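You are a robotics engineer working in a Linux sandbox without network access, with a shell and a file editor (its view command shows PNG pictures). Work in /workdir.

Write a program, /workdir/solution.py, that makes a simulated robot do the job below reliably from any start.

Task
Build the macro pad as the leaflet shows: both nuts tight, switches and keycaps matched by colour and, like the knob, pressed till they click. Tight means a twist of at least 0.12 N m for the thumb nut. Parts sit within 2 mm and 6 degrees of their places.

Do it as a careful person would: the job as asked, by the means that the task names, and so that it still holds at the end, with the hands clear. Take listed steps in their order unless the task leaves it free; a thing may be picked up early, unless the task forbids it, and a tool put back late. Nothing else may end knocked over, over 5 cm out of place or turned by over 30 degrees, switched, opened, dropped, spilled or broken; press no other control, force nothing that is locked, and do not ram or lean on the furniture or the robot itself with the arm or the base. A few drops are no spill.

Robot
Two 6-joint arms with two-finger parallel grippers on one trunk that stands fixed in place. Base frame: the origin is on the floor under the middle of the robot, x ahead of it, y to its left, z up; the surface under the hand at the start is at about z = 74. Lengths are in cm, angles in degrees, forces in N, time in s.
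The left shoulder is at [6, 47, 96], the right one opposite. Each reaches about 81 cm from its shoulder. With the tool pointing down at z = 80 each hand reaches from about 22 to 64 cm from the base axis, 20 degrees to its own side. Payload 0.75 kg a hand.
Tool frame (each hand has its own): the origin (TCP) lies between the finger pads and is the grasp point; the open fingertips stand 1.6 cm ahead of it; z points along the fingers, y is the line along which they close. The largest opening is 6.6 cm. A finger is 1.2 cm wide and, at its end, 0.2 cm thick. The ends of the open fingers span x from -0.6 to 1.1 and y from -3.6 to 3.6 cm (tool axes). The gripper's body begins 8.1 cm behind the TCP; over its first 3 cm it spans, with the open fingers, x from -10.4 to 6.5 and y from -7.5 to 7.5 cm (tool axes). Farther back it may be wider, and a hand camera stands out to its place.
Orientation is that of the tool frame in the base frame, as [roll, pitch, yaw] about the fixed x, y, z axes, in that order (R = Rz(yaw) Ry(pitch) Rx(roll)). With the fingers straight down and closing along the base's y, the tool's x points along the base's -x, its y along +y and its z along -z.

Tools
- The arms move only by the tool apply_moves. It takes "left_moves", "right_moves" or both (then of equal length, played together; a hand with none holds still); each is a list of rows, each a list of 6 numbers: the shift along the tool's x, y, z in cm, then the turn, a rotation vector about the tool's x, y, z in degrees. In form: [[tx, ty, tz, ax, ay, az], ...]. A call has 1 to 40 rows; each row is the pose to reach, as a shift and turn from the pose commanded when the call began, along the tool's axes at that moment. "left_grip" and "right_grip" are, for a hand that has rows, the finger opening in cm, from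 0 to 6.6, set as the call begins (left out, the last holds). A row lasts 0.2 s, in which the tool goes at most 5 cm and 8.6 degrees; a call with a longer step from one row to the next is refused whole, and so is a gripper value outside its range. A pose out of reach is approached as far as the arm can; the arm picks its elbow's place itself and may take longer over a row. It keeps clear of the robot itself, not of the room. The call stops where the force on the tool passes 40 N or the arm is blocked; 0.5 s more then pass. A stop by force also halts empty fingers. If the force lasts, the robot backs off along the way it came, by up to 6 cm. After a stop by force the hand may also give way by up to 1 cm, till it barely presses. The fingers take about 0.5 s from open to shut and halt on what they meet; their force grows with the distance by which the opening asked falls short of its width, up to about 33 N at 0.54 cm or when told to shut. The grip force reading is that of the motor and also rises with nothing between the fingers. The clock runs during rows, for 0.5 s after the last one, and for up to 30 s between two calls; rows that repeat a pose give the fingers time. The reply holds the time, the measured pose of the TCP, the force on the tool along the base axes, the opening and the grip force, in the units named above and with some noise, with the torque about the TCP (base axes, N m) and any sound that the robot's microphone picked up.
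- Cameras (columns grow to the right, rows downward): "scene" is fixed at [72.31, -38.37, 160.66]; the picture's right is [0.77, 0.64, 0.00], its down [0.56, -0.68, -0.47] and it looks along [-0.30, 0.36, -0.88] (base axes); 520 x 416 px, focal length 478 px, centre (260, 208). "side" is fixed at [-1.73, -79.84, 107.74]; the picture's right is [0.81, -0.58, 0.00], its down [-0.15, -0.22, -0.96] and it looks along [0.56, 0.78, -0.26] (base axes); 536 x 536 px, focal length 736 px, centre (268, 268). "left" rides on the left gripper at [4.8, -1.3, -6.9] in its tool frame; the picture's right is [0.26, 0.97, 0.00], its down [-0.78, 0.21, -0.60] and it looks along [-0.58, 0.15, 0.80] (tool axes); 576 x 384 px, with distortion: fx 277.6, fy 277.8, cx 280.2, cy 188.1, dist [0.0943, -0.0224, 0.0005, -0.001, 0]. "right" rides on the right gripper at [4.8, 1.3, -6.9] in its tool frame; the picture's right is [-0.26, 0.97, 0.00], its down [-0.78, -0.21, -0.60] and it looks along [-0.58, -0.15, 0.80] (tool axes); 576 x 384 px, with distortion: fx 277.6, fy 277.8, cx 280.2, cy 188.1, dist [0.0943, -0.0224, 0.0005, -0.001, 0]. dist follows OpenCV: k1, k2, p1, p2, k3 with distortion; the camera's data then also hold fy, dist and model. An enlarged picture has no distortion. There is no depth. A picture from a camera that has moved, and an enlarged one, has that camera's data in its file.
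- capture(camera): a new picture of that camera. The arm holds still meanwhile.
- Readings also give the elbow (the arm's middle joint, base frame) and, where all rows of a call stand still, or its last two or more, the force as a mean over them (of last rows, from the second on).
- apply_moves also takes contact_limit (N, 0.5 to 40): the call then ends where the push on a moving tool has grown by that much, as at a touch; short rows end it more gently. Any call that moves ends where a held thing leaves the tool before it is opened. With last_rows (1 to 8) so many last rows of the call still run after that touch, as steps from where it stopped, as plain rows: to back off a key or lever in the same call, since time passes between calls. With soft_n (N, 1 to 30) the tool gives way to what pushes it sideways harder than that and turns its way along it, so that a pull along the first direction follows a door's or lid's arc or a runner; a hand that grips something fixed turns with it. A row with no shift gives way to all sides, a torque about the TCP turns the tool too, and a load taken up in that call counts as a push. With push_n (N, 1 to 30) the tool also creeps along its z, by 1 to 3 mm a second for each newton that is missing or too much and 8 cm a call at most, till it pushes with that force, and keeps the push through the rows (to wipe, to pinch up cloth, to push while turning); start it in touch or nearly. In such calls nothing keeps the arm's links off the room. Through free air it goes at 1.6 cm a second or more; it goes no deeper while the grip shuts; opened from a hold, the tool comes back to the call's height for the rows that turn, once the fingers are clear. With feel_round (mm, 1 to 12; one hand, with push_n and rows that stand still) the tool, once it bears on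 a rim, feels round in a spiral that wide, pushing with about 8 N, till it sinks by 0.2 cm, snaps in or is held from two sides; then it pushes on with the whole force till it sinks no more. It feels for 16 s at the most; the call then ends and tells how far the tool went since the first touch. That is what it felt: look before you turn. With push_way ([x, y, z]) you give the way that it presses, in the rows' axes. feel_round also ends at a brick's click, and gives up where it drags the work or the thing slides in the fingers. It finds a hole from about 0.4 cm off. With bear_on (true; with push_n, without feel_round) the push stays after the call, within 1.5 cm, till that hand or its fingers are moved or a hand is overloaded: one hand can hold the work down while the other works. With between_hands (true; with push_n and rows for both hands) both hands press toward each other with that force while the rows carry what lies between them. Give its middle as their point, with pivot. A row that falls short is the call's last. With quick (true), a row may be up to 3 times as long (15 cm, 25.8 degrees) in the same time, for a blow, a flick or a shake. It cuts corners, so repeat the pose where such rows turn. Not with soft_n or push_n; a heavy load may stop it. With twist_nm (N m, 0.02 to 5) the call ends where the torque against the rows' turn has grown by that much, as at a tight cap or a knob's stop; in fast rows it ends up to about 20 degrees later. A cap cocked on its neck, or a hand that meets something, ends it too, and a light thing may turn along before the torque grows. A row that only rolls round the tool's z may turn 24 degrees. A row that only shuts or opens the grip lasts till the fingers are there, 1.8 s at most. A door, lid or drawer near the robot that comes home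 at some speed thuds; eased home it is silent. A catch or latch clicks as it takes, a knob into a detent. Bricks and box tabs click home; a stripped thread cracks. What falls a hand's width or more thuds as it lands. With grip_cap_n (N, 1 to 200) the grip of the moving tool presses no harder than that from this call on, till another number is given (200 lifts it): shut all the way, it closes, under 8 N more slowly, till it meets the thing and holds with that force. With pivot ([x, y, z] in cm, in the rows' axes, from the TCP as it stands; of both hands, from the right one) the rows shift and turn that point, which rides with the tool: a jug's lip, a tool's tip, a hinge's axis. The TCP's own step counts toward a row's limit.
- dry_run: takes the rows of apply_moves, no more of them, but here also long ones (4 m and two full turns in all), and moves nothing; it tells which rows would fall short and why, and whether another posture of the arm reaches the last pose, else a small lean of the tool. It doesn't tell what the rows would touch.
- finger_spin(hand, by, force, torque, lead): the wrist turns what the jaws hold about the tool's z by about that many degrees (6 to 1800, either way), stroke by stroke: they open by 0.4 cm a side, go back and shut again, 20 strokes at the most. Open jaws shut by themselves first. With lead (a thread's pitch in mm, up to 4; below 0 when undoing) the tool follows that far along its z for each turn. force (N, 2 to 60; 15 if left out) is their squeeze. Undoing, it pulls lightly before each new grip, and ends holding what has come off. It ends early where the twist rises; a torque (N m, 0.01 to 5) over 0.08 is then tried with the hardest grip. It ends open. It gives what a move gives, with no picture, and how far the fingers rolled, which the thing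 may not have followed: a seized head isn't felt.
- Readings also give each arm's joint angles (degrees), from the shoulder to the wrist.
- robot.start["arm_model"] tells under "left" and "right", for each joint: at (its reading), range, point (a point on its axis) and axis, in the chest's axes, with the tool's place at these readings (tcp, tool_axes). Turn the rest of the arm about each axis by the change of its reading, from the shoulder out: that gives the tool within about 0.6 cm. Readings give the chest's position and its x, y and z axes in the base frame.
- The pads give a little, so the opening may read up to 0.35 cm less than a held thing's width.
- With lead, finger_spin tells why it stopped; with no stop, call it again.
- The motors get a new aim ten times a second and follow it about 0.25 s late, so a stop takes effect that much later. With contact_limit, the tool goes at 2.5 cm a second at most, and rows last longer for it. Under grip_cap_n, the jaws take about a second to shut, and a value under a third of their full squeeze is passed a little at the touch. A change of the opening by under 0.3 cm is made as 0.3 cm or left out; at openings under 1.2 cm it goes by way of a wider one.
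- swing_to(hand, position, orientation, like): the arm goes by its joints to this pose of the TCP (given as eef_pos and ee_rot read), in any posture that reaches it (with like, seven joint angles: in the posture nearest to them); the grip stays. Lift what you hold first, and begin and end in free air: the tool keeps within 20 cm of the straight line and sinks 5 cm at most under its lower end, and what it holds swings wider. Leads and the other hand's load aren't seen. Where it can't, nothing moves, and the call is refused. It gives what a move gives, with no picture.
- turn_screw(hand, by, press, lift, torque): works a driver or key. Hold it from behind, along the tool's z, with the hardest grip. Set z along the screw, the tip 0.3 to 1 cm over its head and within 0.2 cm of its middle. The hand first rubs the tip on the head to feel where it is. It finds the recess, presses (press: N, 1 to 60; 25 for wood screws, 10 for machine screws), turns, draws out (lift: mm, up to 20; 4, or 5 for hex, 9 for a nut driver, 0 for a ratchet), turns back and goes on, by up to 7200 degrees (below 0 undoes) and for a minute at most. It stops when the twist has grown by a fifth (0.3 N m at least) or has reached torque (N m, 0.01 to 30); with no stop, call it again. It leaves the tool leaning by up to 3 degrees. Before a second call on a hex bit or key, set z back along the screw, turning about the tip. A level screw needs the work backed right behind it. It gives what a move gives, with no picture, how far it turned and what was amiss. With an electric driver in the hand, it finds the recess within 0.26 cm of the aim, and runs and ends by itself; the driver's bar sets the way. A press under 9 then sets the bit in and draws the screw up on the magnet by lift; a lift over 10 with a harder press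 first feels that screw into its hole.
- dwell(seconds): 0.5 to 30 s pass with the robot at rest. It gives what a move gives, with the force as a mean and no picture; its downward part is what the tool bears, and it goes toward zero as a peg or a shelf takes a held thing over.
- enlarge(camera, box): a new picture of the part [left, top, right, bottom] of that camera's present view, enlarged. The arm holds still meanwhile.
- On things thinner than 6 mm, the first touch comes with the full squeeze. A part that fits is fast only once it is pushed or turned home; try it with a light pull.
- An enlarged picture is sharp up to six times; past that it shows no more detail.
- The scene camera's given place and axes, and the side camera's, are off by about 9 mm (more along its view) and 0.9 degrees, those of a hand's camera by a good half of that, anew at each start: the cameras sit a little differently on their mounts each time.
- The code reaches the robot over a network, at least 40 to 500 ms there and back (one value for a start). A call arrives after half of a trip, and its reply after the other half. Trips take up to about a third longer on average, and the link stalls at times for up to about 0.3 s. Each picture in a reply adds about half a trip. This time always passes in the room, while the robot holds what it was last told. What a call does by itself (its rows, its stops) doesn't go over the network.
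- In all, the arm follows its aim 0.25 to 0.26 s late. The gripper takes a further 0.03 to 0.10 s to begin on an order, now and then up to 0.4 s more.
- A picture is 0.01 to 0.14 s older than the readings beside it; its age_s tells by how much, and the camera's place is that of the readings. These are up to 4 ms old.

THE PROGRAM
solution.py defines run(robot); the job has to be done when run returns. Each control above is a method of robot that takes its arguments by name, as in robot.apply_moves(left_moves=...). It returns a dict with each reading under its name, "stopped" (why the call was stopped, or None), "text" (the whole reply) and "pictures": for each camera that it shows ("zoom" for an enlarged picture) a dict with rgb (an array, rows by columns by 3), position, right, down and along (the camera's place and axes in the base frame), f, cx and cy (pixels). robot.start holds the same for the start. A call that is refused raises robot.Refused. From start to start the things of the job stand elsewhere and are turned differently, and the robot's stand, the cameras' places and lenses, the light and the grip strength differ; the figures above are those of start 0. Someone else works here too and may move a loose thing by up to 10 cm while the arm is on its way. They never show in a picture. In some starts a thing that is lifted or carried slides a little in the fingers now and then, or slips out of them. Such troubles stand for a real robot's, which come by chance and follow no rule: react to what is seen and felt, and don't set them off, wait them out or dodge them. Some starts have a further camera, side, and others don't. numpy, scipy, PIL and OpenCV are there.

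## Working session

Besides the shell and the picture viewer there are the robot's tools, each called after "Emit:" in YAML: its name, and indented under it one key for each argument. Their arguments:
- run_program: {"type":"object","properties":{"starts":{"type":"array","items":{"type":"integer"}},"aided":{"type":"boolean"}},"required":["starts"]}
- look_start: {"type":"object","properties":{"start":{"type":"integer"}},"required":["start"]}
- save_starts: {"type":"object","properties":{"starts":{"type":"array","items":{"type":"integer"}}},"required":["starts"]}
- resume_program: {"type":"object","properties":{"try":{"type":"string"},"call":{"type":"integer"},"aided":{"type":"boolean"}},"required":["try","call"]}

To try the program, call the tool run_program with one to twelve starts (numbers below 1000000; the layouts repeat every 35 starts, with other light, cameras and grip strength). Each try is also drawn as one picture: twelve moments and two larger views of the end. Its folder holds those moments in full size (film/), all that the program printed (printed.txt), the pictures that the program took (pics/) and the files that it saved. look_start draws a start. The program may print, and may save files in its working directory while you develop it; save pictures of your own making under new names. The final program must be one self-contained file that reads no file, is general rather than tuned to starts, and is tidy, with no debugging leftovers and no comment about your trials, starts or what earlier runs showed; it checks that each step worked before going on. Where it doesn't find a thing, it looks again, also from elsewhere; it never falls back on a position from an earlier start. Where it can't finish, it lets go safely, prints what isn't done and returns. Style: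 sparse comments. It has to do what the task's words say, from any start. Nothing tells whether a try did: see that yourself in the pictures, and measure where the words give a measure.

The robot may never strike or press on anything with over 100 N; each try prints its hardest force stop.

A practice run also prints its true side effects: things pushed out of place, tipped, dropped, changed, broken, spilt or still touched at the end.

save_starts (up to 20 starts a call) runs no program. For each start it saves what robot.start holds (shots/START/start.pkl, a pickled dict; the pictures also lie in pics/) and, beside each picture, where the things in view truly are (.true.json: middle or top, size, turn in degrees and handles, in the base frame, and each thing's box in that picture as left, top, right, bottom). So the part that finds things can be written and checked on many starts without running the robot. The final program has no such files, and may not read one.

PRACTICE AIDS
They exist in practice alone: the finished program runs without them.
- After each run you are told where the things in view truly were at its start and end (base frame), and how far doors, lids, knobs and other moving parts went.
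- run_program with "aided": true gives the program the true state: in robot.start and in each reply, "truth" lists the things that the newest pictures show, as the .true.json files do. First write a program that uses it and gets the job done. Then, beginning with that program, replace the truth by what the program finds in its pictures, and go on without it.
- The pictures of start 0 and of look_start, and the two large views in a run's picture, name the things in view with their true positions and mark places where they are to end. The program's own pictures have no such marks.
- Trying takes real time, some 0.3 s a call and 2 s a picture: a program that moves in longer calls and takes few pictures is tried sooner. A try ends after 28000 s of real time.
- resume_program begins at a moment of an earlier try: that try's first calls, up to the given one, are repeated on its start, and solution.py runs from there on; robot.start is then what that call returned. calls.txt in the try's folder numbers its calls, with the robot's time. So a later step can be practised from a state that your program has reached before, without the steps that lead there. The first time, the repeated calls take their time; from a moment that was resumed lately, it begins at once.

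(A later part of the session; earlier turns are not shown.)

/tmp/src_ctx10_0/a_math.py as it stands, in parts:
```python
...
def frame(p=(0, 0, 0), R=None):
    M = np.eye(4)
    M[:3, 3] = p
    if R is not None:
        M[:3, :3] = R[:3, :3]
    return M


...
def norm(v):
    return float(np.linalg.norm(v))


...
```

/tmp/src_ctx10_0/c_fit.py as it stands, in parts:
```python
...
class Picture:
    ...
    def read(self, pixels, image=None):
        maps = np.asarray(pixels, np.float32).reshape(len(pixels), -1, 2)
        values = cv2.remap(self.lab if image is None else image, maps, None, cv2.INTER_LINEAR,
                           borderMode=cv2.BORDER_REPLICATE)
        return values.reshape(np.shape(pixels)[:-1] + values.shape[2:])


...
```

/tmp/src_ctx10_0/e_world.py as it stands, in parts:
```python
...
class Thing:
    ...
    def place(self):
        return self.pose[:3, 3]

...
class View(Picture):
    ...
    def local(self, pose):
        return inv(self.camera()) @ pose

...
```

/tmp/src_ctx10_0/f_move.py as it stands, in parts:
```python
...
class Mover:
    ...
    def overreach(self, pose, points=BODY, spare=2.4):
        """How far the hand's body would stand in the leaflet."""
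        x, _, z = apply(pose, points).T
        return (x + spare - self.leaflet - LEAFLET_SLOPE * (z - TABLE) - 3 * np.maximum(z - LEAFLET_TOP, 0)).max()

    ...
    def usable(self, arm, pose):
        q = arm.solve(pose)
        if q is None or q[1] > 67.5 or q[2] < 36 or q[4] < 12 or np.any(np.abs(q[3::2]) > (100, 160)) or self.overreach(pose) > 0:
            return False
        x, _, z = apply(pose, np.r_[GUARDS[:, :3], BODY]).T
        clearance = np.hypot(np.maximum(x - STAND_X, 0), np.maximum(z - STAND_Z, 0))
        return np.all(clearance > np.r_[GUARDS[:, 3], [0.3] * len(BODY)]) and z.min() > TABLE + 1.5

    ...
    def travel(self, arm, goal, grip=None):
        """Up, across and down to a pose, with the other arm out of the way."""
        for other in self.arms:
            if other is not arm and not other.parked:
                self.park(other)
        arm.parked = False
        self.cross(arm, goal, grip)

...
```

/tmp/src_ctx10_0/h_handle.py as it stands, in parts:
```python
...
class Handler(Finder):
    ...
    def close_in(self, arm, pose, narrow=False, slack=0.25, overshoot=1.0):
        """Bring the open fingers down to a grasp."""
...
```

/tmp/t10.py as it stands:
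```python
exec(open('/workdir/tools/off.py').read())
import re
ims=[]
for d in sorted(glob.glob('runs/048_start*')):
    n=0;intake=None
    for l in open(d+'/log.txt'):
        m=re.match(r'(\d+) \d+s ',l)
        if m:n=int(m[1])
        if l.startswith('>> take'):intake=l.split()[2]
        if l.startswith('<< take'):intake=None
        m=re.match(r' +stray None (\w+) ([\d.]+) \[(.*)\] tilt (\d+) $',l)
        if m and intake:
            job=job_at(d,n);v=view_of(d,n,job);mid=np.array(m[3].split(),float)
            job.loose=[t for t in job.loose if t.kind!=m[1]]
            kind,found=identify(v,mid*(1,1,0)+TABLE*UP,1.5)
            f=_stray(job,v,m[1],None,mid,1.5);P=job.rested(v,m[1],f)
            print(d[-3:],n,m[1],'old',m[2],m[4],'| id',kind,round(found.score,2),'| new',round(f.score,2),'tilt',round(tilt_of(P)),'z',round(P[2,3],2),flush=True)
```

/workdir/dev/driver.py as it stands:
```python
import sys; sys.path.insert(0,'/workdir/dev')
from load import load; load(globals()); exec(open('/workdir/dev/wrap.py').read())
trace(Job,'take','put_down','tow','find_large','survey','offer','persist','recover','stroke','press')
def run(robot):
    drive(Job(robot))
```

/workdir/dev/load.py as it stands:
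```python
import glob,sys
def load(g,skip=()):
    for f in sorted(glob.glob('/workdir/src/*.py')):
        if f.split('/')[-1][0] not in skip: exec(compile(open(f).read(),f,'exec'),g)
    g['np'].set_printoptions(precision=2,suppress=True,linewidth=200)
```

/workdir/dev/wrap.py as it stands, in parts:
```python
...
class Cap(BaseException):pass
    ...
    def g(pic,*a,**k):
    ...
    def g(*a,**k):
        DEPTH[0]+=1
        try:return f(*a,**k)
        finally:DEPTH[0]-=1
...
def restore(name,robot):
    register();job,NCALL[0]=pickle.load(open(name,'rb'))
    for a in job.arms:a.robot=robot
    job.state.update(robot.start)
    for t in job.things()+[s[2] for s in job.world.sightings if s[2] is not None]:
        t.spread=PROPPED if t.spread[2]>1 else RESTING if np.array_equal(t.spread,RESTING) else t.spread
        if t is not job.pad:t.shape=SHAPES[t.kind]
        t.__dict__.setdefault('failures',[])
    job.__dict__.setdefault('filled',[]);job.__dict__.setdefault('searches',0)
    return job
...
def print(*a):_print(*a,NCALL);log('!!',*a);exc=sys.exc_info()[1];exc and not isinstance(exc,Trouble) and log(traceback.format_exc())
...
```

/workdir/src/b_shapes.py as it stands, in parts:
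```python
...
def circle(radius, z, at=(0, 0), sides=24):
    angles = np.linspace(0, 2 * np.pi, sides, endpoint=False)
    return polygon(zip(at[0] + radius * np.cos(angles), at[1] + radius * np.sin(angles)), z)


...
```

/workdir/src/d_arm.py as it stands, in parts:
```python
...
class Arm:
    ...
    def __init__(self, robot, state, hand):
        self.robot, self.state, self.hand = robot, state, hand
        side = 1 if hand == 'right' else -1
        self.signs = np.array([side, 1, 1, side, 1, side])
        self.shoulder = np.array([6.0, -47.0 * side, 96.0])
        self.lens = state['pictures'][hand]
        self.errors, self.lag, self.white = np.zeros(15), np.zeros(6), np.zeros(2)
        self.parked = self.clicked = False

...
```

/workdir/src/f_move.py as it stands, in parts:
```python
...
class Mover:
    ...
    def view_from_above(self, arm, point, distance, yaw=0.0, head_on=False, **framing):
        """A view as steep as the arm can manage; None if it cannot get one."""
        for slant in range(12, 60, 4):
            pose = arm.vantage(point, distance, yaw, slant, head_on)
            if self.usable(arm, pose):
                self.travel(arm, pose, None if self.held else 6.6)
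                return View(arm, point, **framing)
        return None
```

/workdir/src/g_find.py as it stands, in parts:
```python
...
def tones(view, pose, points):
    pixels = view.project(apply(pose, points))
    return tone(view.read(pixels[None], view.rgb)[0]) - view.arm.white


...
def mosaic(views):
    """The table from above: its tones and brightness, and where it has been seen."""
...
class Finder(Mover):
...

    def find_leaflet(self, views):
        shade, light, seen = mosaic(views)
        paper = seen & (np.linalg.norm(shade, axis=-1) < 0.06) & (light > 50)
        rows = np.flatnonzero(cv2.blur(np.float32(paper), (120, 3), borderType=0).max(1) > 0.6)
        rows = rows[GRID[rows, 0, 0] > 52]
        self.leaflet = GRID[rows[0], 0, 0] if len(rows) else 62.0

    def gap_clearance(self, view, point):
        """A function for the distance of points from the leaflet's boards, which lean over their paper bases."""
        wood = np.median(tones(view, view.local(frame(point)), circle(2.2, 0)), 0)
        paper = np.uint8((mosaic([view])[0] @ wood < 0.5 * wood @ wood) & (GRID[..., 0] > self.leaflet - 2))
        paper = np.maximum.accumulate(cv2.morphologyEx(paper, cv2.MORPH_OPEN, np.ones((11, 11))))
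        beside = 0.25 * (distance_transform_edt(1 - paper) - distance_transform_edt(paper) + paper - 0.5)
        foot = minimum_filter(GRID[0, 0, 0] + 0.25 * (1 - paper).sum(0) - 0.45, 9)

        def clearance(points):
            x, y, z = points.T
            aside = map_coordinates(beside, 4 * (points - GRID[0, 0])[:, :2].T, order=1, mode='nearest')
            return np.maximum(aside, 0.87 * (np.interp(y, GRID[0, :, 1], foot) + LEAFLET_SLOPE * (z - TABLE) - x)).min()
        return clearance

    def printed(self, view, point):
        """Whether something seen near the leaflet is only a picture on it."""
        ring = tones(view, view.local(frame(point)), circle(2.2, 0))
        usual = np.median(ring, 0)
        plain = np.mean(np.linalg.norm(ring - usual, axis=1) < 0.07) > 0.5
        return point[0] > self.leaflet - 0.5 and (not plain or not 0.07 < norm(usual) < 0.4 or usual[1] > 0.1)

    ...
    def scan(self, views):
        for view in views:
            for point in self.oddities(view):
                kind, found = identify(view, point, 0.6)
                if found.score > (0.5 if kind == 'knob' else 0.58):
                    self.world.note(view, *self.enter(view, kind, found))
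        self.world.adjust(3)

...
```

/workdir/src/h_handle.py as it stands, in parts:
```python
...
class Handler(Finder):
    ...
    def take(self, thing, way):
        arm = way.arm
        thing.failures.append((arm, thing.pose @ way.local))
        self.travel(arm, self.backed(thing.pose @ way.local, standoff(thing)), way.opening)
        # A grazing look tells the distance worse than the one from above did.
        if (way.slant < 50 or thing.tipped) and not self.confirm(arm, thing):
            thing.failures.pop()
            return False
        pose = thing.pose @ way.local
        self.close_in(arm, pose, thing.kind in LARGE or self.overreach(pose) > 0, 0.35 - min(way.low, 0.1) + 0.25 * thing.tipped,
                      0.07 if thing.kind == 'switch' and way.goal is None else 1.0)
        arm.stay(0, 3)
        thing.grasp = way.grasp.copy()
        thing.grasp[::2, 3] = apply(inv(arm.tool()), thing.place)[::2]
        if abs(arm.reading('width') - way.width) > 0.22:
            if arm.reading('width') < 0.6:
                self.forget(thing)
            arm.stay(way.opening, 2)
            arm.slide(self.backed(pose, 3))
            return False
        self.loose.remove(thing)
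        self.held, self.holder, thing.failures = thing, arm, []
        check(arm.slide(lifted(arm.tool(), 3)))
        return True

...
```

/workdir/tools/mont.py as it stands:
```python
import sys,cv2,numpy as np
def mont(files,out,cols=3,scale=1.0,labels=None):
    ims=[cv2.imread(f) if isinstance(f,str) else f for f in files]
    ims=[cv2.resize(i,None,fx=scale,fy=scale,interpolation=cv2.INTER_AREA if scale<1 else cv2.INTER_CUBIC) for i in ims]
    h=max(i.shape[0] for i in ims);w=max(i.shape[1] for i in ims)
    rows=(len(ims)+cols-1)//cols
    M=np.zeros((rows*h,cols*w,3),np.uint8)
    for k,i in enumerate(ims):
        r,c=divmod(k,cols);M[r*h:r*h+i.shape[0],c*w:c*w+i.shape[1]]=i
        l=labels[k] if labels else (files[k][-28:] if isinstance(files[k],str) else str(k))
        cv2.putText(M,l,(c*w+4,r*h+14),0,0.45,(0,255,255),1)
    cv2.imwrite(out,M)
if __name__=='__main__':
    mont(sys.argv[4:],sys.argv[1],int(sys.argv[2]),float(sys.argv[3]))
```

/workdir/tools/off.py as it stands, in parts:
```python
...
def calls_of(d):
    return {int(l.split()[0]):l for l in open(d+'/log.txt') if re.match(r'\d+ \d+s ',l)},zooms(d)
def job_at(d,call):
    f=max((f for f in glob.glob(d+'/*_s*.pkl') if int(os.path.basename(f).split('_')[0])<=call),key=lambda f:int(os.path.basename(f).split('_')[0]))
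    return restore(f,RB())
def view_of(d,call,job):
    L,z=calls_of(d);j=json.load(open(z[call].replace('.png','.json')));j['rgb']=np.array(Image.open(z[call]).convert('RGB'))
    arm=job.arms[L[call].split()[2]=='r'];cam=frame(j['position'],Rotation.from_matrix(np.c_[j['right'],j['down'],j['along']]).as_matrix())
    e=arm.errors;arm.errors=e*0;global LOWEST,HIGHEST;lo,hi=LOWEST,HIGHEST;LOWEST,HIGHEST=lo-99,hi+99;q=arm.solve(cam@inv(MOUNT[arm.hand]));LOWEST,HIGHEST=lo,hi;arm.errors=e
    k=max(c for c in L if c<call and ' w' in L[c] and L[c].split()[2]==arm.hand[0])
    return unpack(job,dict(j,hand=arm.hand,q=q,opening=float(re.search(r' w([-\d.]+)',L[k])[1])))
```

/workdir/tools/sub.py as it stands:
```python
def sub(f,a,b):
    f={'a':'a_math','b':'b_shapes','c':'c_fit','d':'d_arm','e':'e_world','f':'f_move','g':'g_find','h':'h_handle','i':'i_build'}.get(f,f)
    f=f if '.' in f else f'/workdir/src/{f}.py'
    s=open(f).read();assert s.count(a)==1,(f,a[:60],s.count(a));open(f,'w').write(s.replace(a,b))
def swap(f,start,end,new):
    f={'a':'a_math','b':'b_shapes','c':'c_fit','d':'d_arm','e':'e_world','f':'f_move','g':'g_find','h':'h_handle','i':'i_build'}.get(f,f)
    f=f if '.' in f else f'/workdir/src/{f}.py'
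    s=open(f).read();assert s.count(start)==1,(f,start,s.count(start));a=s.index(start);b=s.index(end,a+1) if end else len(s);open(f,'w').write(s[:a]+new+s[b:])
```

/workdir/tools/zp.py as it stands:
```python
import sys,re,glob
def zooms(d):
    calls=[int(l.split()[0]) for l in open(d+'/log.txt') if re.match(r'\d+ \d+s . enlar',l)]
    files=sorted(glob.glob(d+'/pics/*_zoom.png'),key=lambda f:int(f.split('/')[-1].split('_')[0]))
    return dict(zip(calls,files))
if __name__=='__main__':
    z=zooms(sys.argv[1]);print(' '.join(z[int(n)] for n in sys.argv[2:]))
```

View /workdir/view/m.png

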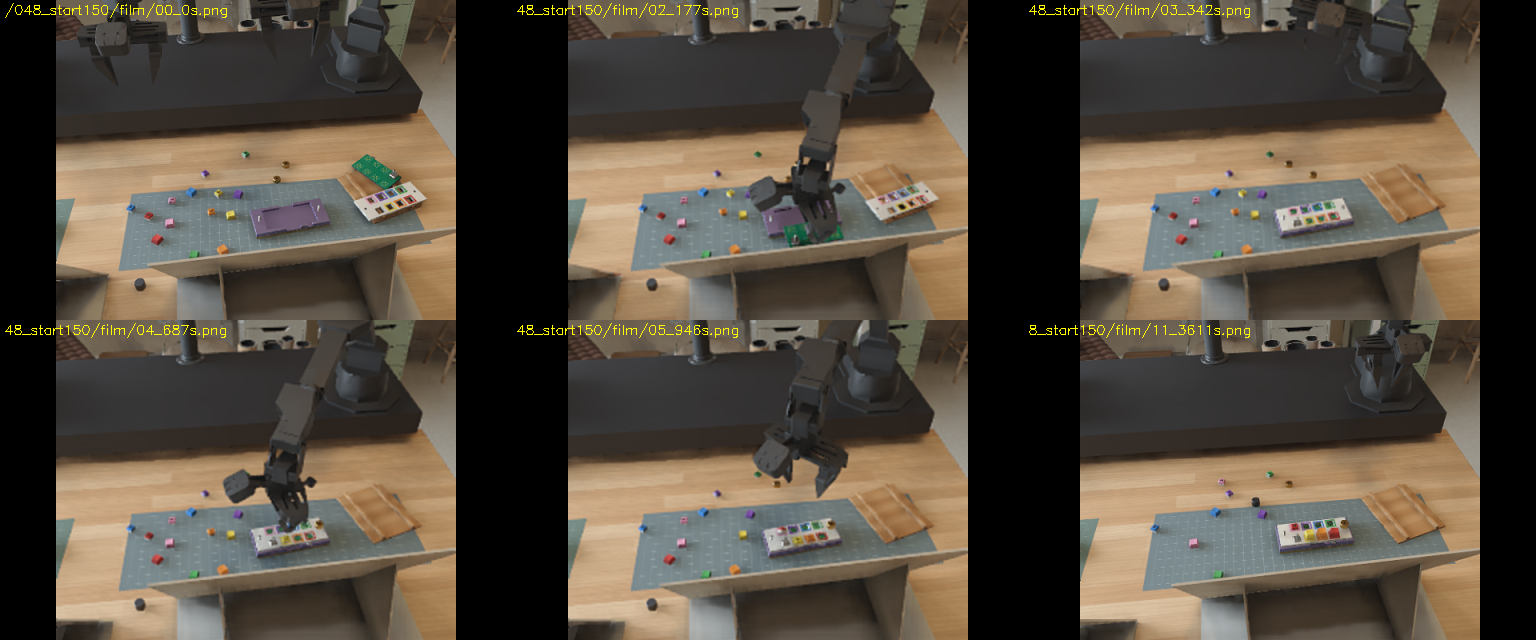

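```bash
cd /workdir && cat > /tmp/t11.py <<'E'
exec(open('/workdir/tools/off.py').read())
import sys
def survey_views(d):
    job=job_at(d,min(int(os.path.basename(f).split('_')[0]) for f in glob.glob(d+'/*_s1.pkl')))
    L,z=calls_of(d);cs=[c for c in sorted(L) if 'box=[184, 0, 376, 128]' in L[c]][:20]
    cs=[c for c in cs if c<cs[0]+42]
    return job,[view_of(d,c,job) for c in cs]
if __name__=='__main__':
  ims=[]
  for d in sorted(glob.glob('runs/048_start*'))+sorted(glob.glob('runs/039_start*'))+sorted(glob.glob('runs/040_start*')):
    try:job,views=survey_views(d)
    except Exception as e:print(d,e);continue
    shade,light,seen=mosaic(views)
    out=[]
    for name,ys in(('R',GRID[...,1]<-14),('L',(GRID[...,1]>5)&(GRID[...,1]<35))):
        m=seen&ys&(GRID[...,0]>job.leaflet+2)&(GRID[...,0]<job.leaflet+9)
        m&=light>=np.percentile(light[m],50)
        out.append(f'{name} {np.median(shade[m],0).round(3)} l{np.median(light[m]):.0f}')
    m=seen&(GRID[...,0]>20)&(GRID[...,0]<27)
    paper = seen & (np.linalg.norm(shade, axis=-1) < 0.06) & (light > 50)
    rows = np.flatnonzero(cv2.blur(np.float32(paper), (120, 3), borderType=0).max(1) > 0.6);rows = rows[GRID[rows, 0, 0] > 52]
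    print(d[5:],job.leaflet,len(rows),*out,'wood',np.median(shade[m],0).round(2),round(np.median(light[m])),[a.white.round(2) for a in job.arms],flush=True)
E
time python /tmp/t11.py 2>&1 | tail -40
```

```text
048_start141 58.0 49 R [0.01 0.01] l173 L [-0.    0.02] l172 wood [ 0.14 -0.16] 162 [array([ 0.03, -0.06]), array([ 0.07, -0.08])]
048_start142 59.25 57 R [ 0.02 -0.02] l191 L [-0.  0.] l213 wood [ 0.14 -0.18] 173 [array([ 0.05, -0.04]), array([-0.  , -0.02])]
048_start143 64.0 26 R [-0.05  0.  ] l205 L [-0.04  0.02] l184 wood [ 0.1  -0.16] 146 [array([ 0.03, -0.03]), array([ 0.05, -0.04])]
048_start144 63.25 15 R [-0.09  0.  ] l180 L [-0.03  0.03] l185 wood [ 0.09 -0.16] 166 [array([ 0.05, -0.06]), array([0.06, 0.01])]
048_start145 60.0 29 R [-0.02  0.05] l159 L [0.   0.02] l170 wood [ 0.15 -0.17] 146 [array([ 0.03, -0.09]), array([ 0.02, -0.07])]
048_start150 62.0 0 R [-0.09  0.05] l252 L [-0.06  0.05] l199 wood [ 0.09 -0.16] 173 [array([ 0.06, -0.08]), array([ 0.06, -0.05])]
048_start151 63.0 37 R [-0.02  0.02] l202 L [-0.    0.01] l149 wood [ 0.13 -0.15] 140 [array([ 0.05, -0.07]), array([ 0.04, -0.05])]
048_start155 63.5 27 R [-0.02  0.04] l193 L [0.   0.02] l202 wood [ 0.14 -0.14] 172 [array([ 0.02, -0.03]), array([ 0.06, -0.08])]
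048_start156 59.25 51 R [ 0.05 -0.06] l166 L [ 0.02 -0.  ] l180 wood [ 0.15 -0.16] 169 [array([ 0.  , -0.04]), array([ 0.02, -0.05])]
048_start159 58.5 45 R [0.01 0.02] l184 L [-0.01  0.03] l187 wood [ 0.13 -0.14] 173 [array([ 0.02, -0.08]), array([ 0.02, -0.03])]
048_start162 61.0 21 R [-0.02  0.09] l252 L [ 0.02 -0.02] l154 wood [ 0.14 -0.13] 158 [array([ 0.  , -0.03]), array([ 0.02, -0.13])]
048_start165 58.5 56 R [-0.05  0.01] l202 L [ 0.01 -0.  ] l173 wood [ 0.11 -0.15] 168 [array([-0.04, -0.  ]), array([ 0.07, -0.04])]
039_start70 65.5 6 R [-0.05  0.04] l174 L [ 0.15 -0.19] l180 wood [ 0.09 -0.13] 179 [array([ 0.02, -0.04]), array([ 0.07, -0.05])]
039_start76 65.0 16 R [ 0.02 -0.03] l211 L [ 0.02 -0.01] l205 wood [ 0.13 -0.14] 191 [array([ 0.03, -0.03]), array([ 0.05, -0.03])]
039_start77 62.0 0 R [-0.05  0.06] l227 L [-0.04  0.04] l160 wood [ 0.11 -0.15] 151 [array([ 0.08, -0.06]), array([ 0.12, -0.08])]
039_start78 58.25 56 R [-0.03 -0.01] l193 L [ 0. -0.] l188 wood [ 0.11 -0.16] 169 [array([ 0.02, -0.05]), array([ 0.09, -0.07])]
039_start79 58.5 45 R [-0.    0.01] l166 L [-0.   -0.01] l162 wood [ 0.14 -0.19] 137 [array([ 0.04, -0.05]), array([ 0.01, -0.07])]
039_start82 61.75 28 R [-0.06  0.03] l213 L [-0.01  0.03] l166 wood [ 0.11 -0.16] 157 [array([-0.1 ,  0.02]), array([ 0.04, -0.02])]
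039_start83 63.75 30 R [0.01 0.  ] l158 L [0.   0.01] l163 wood [ 0.14 -0.16] 155 [array([ 0.03, -0.06]), array([ 0.03, -0.05])]
039_start84 60.75 30 R [-0.1   0.07] l234 L [-0.02  0.04] l167 wood [ 0.1  -0.14] 153 [array([ 0.03, -0.07]), array([ 0.15, -0.12])]
039_start87 58.5 45 R [ 0.04 -0.04] l162 L [ 0.02 -0.02] l155 wood [ 0.15 -0.18] 154 [array([ 0.01, -0.01]), array([ 0.02, -0.04])]
039_start88 60.25 38 R [0.05 0.05] l189 L [0.01 0.01] l181 wood [ 0.15 -0.13] 166 [array([-0.01, -0.04]), array([-0.02, -0.09])]
039_start94 59.0 42 R [-0.07  0.06] l190 L [-0.01  0.03] l168 wood [ 0.1  -0.14] 161 [array([ 0.04, -0.06]), array([ 0.09, -0.1 ])]
039_start98 63.75 28 R [-0.   -0.01] l189 L [-0.02 -0.  ] l169 wood [ 0.13 -0.19] 146 [array([ 0.05, -0.01]), array([ 0.04, -0.01])]
040_start121 59.0 52 R [ 0.01 -0.02] l143 L [ 0.02 -0.  ] l154 wood [ 0.14 -0.17] 146 [array([-0.02,  0.01]), array([ 0.1 , -0.04])]
040_start125 58.25 35 R [ 0.06 -0.07] l147 L [ 0.02 -0.01] l168 wood [ 0.16 -0.18] 163 [array([ 0.  , -0.01]), array([ 0.07, -0.04])]
040_start126 58.75 53 R [-0.03  0.01] l220 L [ 0.01 -0.01] l178 wood [ 0.13 -0.17] 165 [array([-0.02, -0.03]), array([ 0.03, -0.02])]
040_start128 59.5 35 R [-0.02 -0.02] l174 L [ 0.01 -0.02] l174 wood [ 0.13 -0.18] 148 [array([ 0.02, -0.02]), array([ 0.12, -0.03])]
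040_start131 64.5 26 R [ 0.03 -0.03] l169 L [ 0.01 -0.01] l170 wood [ 0.14 -0.15] 156 [array([ 0.02, -0.01]), array([-0.,  0.])]
040_start132 61.5 31 R [-0.05  0.03] l199 L [-0.01  0.  ] l183 wood [ 0.13 -0.18] 161 [array([ 0.06, -0.05]), array([ 0.06, -0.06])]
040_start134 62.0 0 R [-0.1   0.08] l255 L [-0.07  0.05] l214 wood [ 0.09 -0.13] 183 [array([ 0.08, -0.07]), array([ 0.1 , -0.08])]
040_start135 59.25 40 R [-0.07 -0.04] l241 L [-0.01 -0.01] l152 wood [ 0.12 -0.2 ] 134 [array([ 0.11, -0.05]), array([0.07, 0.02])]
040_start136 59.75 40 R [ 0.07 -0.04] l161 L [0.02 0.  ] l178 wood [ 0.13 -0.14] 177 [array([-0.01, -0.01]), array([-0.03,  0.03])]
040_start137 60.25 12 R [-0.02  0.06] l183 L [-0.01  0.04] l168 wood [ 0.14 -0.15] 161 [array([ 0.02, -0.07]), array([ 0.05, -0.07])]
040_start138 62.75 20 R [ 0.03 -0.02] l203 L [ 0.02 -0.01] l191 wood [ 0.14 -0.14] 188 [array([-0.02, -0.03]), array([ 0.05, -0.07])]
040_start139 65.0 20 R [ 0.04 -0.02] l181 L [ 0.02 -0.01] l169 wood [ 0.14 -0.15] 162 [array([-0.03, -0.04]), array([-0.02,  0.03])]
real	0m16.034s
user	0m14.390s
sys	0m0.484s
```

```bash
cd /workdir && cp -r src /tmp/src_ctx11_0 && cat > /tmp/e1.py <<'E'
from sub import sub, swap
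swap('g','    def find_leaflet(self, views):','    def gap_clearance(','''    def find_leaflet(self, views):
        """Learn the paper's tone in each camera, and where the paper begins at the back of the table."""
        paper = np.zeros(GRID.shape[:2], bool)
        for arm in self.arms:
            shade, light, seen = mosaic([view for view in views if view.arm is arm])
            table = np.median(shade[seen & (GRID[..., 0] < 30)], 0)
            pale = seen & (np.linalg.norm(shade - table, axis=-1) > 0.12) & (np.linalg.norm(shade, axis=-1) < 0.17)
            far = pale & (GRID[..., 0] > 62) & (light > np.median(light[seen]))
            arm.paper = np.median(shade[far], 0) if far.sum() > 200 else np.zeros(2)
            paper |= seen & (np.linalg.norm(shade - arm.paper, axis=-1) < 0.055) & (light > 50)
        rows = np.flatnonzero(cv2.blur(np.float32(paper), (120, 3), borderType=0).max(1) > 0.6)
        self.leaflet = min((x for x in GRID[rows, 0, 0] if x > 52), default=self.leaflet)

''')
sub('g',"circle(2.2, 0)), 0)\n        paper = np.uint8((mosaic([view])[0] @ wood < 0.5 * wood @ wood)","circle(2.2, 0)), 0) - view.arm.paper\n        paper = np.uint8(((mosaic([view])[0] - view.arm.paper) @ wood < 0.5 * wood @ wood)")
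sub('g',"ring = tones(view, view.local(frame(point)), circle(2.2, 0))\n","ring = tones(view, view.local(frame(point)), circle(2.2, 0)) - view.arm.paper\n")
sub('d',"self.errors, self.lag, self.white = np.zeros(15), np.zeros(6), np.zeros(2)","self.errors, self.lag, self.white, self.paper = np.zeros(15), np.zeros(6), np.zeros(2), np.zeros(2)")
sub('f',"            if self.usable(arm, pose):\n                self.travel(arm, pose, None","            if self.usable(arm, pose) and self.overreach(pose, OPEN_FINGERS, 1.6) <= 0:\n                self.travel(arm, pose, None")
sub('h',"""        self.close_in(arm, pose, thing.kind in LARGE or self.overreach(pose) > 0, 0.35 - min(way.low, 0.1) + 0.25 * thing.tipped,
""","""        slack = 0.25 - min(way.low, 0.1) + 0.25 * thing.tipped + 0.1 * min(len(thing.failures), 3)
        self.close_in(arm, pose, thing.kind in LARGE or self.overreach(pose) > 0, slack,
""")
E
PYTHONPATH=tools python /tmp/e1.py && sed -i "s/    job.__dict__.setdefault('filled',\[\])/    [a.__dict__.setdefault('paper',np.zeros(2)) for a in job.arms];job.__dict__.setdefault('filled',[])/" dev/wrap.py && cat > /tmp/t12.py <<'E'
exec(open('/tmp/t11.py').read().split("if __name__")[0])
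ims=[]
for d in sorted(glob.glob('runs/048_start*'))+sorted(glob.glob('runs/039_start*'))+sorted(glob.glob('runs/040_start*')):
    job,views=survey_views(d);old=job.leaflet;job.leaflet=56;job.find_leaflet(views)
    per=[]
    for arm in job.arms:
        shade,light,seen=mosaic([v for v in views if v.arm is arm]);paper=seen&(np.linalg.norm(shade-arm.paper,axis=-1)<.055)&(light>50)
        rows=np.flatnonzero(cv2.blur(np.float32(paper),(60,3),borderType=0).max(1)>0.6);per.append(min((x for x in GRID[rows,0,0] if x>52),default=0))
    big=[t for t in job.loose if t.kind in LARGE];job.loose=big;job.scan(views)
    extra=[f'{t}@{t.place[0]:.0f},{t.place[1]:.0f}:{t.score:.2f}' for t in job.loose if t.kind=='knob' or t.place[0]>job.leaflet-.5]
    print(d[5:],'lay',int(d.split('start')[1])%35,old,job.leaflet,per,[a.paper.round(2) for a in job.arms],len(job.loose),*extra,flush=True)
E
time python /tmp/t12.py
```

```text
048_start141 lay 1 58.0 58.25 [np.float64(58.5), np.float64(58.0)] [array([0.  , 0.01]), array([0.01, 0.01])] 19 knob@51,-15:0.79
048_start142 lay 2 59.25 59.5 [np.float64(54.0), np.float64(59.25)] [array([ 0., -0.]), array([ 0.02, -0.02])] 19 green cap@61,-10:0.81 knob@46,-20:0.78
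048_start143 lay 3 64.0 63.5 [np.float64(63.25), np.float64(63.5)] [array([-0.04,  0.02]), array([-0.04,  0.  ])] 19 knob@65,-13:0.76
048_start144 lay 4 63.25 63.0 [np.float64(63.25), np.float64(62.75)] [array([-0.03,  0.03]), array([-0.08, -0.  ])] 19 knob@49,-19:0.71
048_start145 lay 5 60.0 60.25 [np.float64(60.25), np.float64(60.5)] [array([0.  , 0.03]), array([-0.01,  0.04])] 19 knob@52,-28:0.73
048_start150 lay 10 62.0 59.25 [np.float64(59.75), np.float64(59.25)] [array([-0.06,  0.05]), array([-0.09,  0.05])] 20 knob@62,-9:0.84
048_start151 lay 11 63.0 63.0 [np.float64(63.0), np.float64(63.25)] [array([-0.01,  0.01]), array([-0.02,  0.01])] 19 knob@69,-18:0.75
048_start155 lay 15 63.5 63.75 [np.float64(63.75), np.float64(63.75)] [array([-0.  ,  0.02]), array([-0.02,  0.04])] 18
048_start156 lay 16 59.25 59.0 [np.float64(58.75), np.float64(58.75)] [array([ 0.02, -0.01]), array([ 0.03, -0.03])] 18 green cap@61,-11:0.81
048_start159 lay 19 58.5 58.75 [np.float64(59.0), np.float64(58.5)] [array([-0.  ,  0.03]), array([0.01, 0.02])] 19 green cap@60,-13:0.76 pink cap@60,-9:0.82 knob@69,-13:0.68
048_start162 lay 22 61.0 60.5 [np.float64(59.25), np.float64(65.0)] [array([ 0.02, -0.02]), array([-0.02,  0.07])] 20 knob@60,-5:0.53 knob@69,-16:0.81
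048_start165 lay 25 58.5 58.5 [np.float64(59.0), np.float64(58.25)] [array([ 0.02, -0.01]), array([-0.05,  0.  ])] 19 knob@64,-15:0.71
039_start70 lay 0 65.5 63.25 [np.float64(64.5), np.float64(62.75)] [array([-0.  ,  0.01]), array([-0.06,  0.04])] 19 knob@55,-34:0.67
039_start76 lay 6 65.0 65.0 [np.float64(65.0), np.float64(63.75)] [array([ 0.02, -0.01]), array([ 0.02, -0.03])] 19 knob@58,-21:0.71
039_start77 lay 7 62.0 63.75 [np.float64(53.5), np.float64(64.0)] [array([-0.04,  0.04]), array([-0.05,  0.06])] 19 knob@55,-26:0.74
039_start78 lay 8 58.25 58.25 [np.float64(59.75), np.float64(58.0)] [array([ 0., -0.]), array([-0.03, -0.02])] 18 knob@43,-20:0.78
039_start79 lay 9 58.5 58.5 [np.float64(52.25), np.float64(58.5)] [array([-0.  , -0.01]), array([-0.,  0.])] 19 knob@43,-21:0.71
039_start82 lay 12 61.75 62.0 [np.float64(56.25), np.float64(61.75)] [array([-0.01,  0.03]), array([-0.06,  0.03])] 19 knob@49,-25:0.79
039_start83 lay 13 63.75 63.75 [np.float64(54.25), np.float64(63.5)] [array([0.  , 0.01]), array([0.01, 0.01])] 19 knob@62,-14:0.73
039_start84 lay 14 60.75 59.0 [np.float64(61.0), np.float64(58.75)] [array([-0.02,  0.04]), array([-0.09,  0.07])] 19 knob@40,-10:0.72
039_start87 lay 17 58.5 58.5 [np.float64(58.25), np.float64(58.5)] [array([ 0.02, -0.02]), array([ 0.04, -0.03])] 19 knob@57,-13:0.73
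039_start88 lay 18 60.25 59.25 [np.float64(54.0), np.float64(59.0)] [array([0.01, 0.01]), array([0.05, 0.05])] 19 knob@47,-17:0.72 blue cap@59,-8:0.83
039_start94 lay 24 59.0 59.0 [np.float64(59.25), np.float64(58.25)] [array([-0.01,  0.03]), array([-0.07,  0.06])] 18 knob@45,-36:0.73
039_start98 lay 28 63.75 63.75 [np.float64(64.5), np.float64(63.5)] [array([-0.02, -0.  ]), array([-0.  , -0.01])] 18 knob@60,-20:0.75
040_start121 lay 16 59.0 58.75 [np.float64(58.75), np.float64(58.75)] [array([ 0.02, -0.  ]), array([ 0.  , -0.01])] 18 green cap@61,-11:0.77
040_start125 lay 20 58.25 58.0 [np.float64(58.0), np.float64(58.25)] [array([ 0.03, -0.02]), array([ 0.05, -0.05])] 18 knob@54,-24:0.72
040_start126 lay 21 58.75 58.25 [np.float64(58.25), np.float64(58.25)] [array([ 0.01, -0.01]), array([-0.02,  0.  ])] 18 nut@58,-19:0.61
040_start128 lay 23 59.5 59.75 [np.float64(58.75), np.float64(58.75)] [array([ 0.01, -0.01]), array([-0.02, -0.01])] 19 knob@53,-27:0.64
040_start131 lay 26 64.5 65.0 [np.float64(55.5), np.float64(64.25)] [array([ 0.01, -0.  ]), array([ 0.03, -0.03])] 19 knob@60,-16:0.65
040_start132 lay 27 61.5 61.75 [np.float64(61.75), np.float64(60.0)] [array([-0.02,  0.  ]), array([-0.04,  0.01])] 18 knob@65,-25:0.70
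040_start134 lay 29 62.0 63.0 [np.float64(58.25), np.float64(63.0)] [array([-0.06,  0.05]), array([-0.1 ,  0.07])] 19 knob@63,-16:0.71
040_start135 lay 30 59.25 57.75 [np.float64(59.0), np.float64(57.75)] [array([-0.  , -0.01]), array([-0.06, -0.05])] 19 knob@51,-9:0.67
040_start136 lay 31 59.75 59.75 [np.float64(59.25), np.float64(59.0)] [array([ 0.02, -0.  ]), array([ 0.04, -0.02])] 19 knob@54,-17:0.66
040_start137 lay 32 60.25 60.0 [np.float64(59.5), np.float64(59.0)] [array([-0.01,  0.04]), array([-0.02,  0.05])] 18 knob@55,-35:0.74
040_start138 lay 33 62.75 63.0 [np.float64(62.0), np.float64(63.0)] [array([ 0.02, -0.01]), array([ 0.02, -0.02])] 19 knob@53,-16:0.69
040_start139 lay 34 65.0 64.5 [np.float64(57.75), np.float64(63.75)] [array([ 0.02, -0.01]), array([ 0.04, -0.02])] 20 knob@58,-19:0.69
real	2m13.698s
user	2m12.834s
sys	0m0.835s
```

```bash
cd /workdir && sed -i "s/if m and intake:/if m and intake and (int(m[4])<9 or int(m[4])>150) and float(m[2])>0.45:/" /tmp/t10.py && python /tmp/t10.py 2>&1 | cut -c1-90 | tail -70
```

```text
141 199 nut old 0.73 0 | id nut 0.73 | new 0.73 tilt 0 z 73.95
141 216 nut old 0.79 0 | id nut 0.78 | new 0.78 tilt 0 z 73.95
141 1386 knob old 0.67 0 | id knob 0.67 | new 0.68 tilt 0 z 73.95
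141 1412 knob old 0.66 0 | id knob 0.66 | new 0.66 tilt 0 z 73.95
142 117 nut old 0.72 0 | id nut 0.71 | new 0.72 tilt 0 z 73.95
142 160 nut old 0.73 0 | id nut 0.73 | new 0.73 tilt 0 z 73.95
142 279 nut old 0.7 0 | id nut 0.69 | new 0.69 tilt 0 z 73.95
142 1225 knob old 0.65 0 | id knob 0.67 | new 0.68 tilt 0 z 73.95
142 1242 knob old 0.56 0 | id knob 0.63 | new 0.57 tilt 0 z 73.95
143 159 nut old 0.7 0 | id nut 0.73 | new 0.73 tilt 0 z 73.95
143 178 nut old 0.72 0 | id nut 0.72 | new 0.71 tilt 0 z 73.95
143 189 nut old 0.69 0 | id nut 0.68 | new 0.7 tilt 0 z 73.95
143 200 nut old 0.75 0 | id nut 0.74 | new 0.75 tilt 0 z 73.95
143 211 nut old 0.68 0 | id nut 0.68 | new 0.68 tilt 0 z 73.95
143 1226 knob old 0.62 0 | id knob 0.71 | new 0.74 tilt 0 z 73.95
143 1254 knob old 0.66 0 | id knob 0.66 | new 0.67 tilt 0 z 73.95
144 188 nut old 0.73 0 | id nut 0.73 | new 0.73 tilt 0 z 73.95
144 205 nut old 0.73 0 | id nut 0.72 | new 0.74 tilt 0 z 73.95
144 923 knob old 0.61 0 | id knob 0.61 | new 0.61 tilt 0 z 73.95
144 945 knob old 0.6 0 | id knob 0.6 | new 0.61 tilt 0 z 73.95
144 974 knob old 0.56 0 | id knob 0.56 | new 0.57 tilt 0 z 73.95
144 976 knob old 0.56 0 | id knob 0.57 | new 0.57 tilt 0 z 73.95
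145 79 nut old 0.78 0 | id nut 0.77 | new 0.78 tilt 0 z 73.95
145 198 nut old 0.71 0 | id nut 0.7 | new 0.7 tilt 0 z 73.95
145 781 knob old 0.66 0 | id knob 0.68 | new 0.68 tilt 0 z 73.95
145 801 knob old 0.6 0 | id knob 0.61 | new 0.62 tilt 0 z 73.95
150 171 nut old 0.74 0 | id nut 0.73 | new 0.73 tilt 0 z 73.95
150 206 nut old 0.74 0 | id nut 0.73 | new 0.74 tilt 0 z 73.95
150 1614 knob old 0.74 0 | id knob 0.8 | new 0.78 tilt 0 z 73.95
150 1636 knob old 0.69 0 | id knob 0.7 | new 0.69 tilt 0 z 73.95
151 187 nut old 0.7 0 | id nut 0.7 | new 0.7 tilt 0 z 73.95
151 206 nut old 0.69 0 | id nut 0.7 | new 0.7 tilt 0 z 73.95
151 935 knob old 0.62 0 | id knob 0.76 | new 0.76 tilt 0 z 73.95
151 959 knob old 0.64 0 | id knob 0.66 | new 0.64 tilt 0 z 73.95
151 980 knob old 0.63 180 | id knob 0.5 | new 0.64 tilt 180 z 75.66
151 983 knob old 0.65 180 | id knob 0.54 | new 0.67 tilt 180 z 75.66
155 227 nut old 0.72 0 | id nut 0.72 | new 0.73 tilt 0 z 73.95
155 842 knob old 0.75 0 | id knob 0.75 | new 0.75 tilt 0 z 73.95
156 217 nut old 0.77 0 | id nut 0.77 | new 0.76 tilt 0 z 73.95
156 919 knob old 0.55 0 | id knob 0.55 | new 0.55 tilt 0 z 73.95
156 921 knob old 0.64 0 | id knob 0.65 | new 0.65 tilt 0 z 73.95
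156 943 knob old 0.57 0 | id knob 0.65 | new 0.58 tilt 0 z 73.95
159 239 nut old 0.75 0 | id nut 0.75 | new 0.75 tilt 0 z 73.95
159 256 nut old 0.72 0 | id nut 0.72 | new 0.71 tilt 0 z 73.95
159 1027 knob old 0.7 0 | id knob 0.7 | new 0.7 tilt 0 z 73.95
159 1151 knob old 0.47 0 | id nut 0.83 | new 0.49 tilt 0 z 73.95
159 1857 knob old 0.62 0 | id knob 0.62 | new 0.61 tilt 0 z 73.95
162 79 nut old 0.79 0 | id nut 0.79 | new 0.78 tilt 0 z 73.95
162 173 nut old 0.74 0 | id nut 0.74 | new 0.73 tilt 0 z 73.95
162 191 nut old 0.73 0 | id nut 0.73 | new 0.73 tilt 0 z 73.95
162 1163 knob old 0.62 0 | id knob 0.62 | new 0.63 tilt 0 z 73.95
162 1208 knob old 0.59 0 | id knob 0.6 | new 0.6 tilt 0 z 73.95
165 157 nut old 0.75 0 | id nut 0.74 | new 0.74 tilt 0 z 73.95
165 759 knob old 0.61 0 | id knob 0.83 | new 0.84 tilt 0 z 73.95
165 781 knob old 0.57 0 | id knob 0.58 | new 0.58 tilt 0 z 73.95
165 1295 knob old 0.48 0 | id knob 0.48 | new 0.48 tilt 0 z 73.95
```

```bash
cd /workdir && cp dev/driver.py solution.py && python -c "
import sys;sys.path.insert(0,'dev')
from load import load;g={};load(g);print(g['Job'])" && df -h /workdir | tail -1 && du -sh runs
```

```text
<class 'Job'>
/dev/vda        252G   14G   68G  17% /
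12G	runs
```

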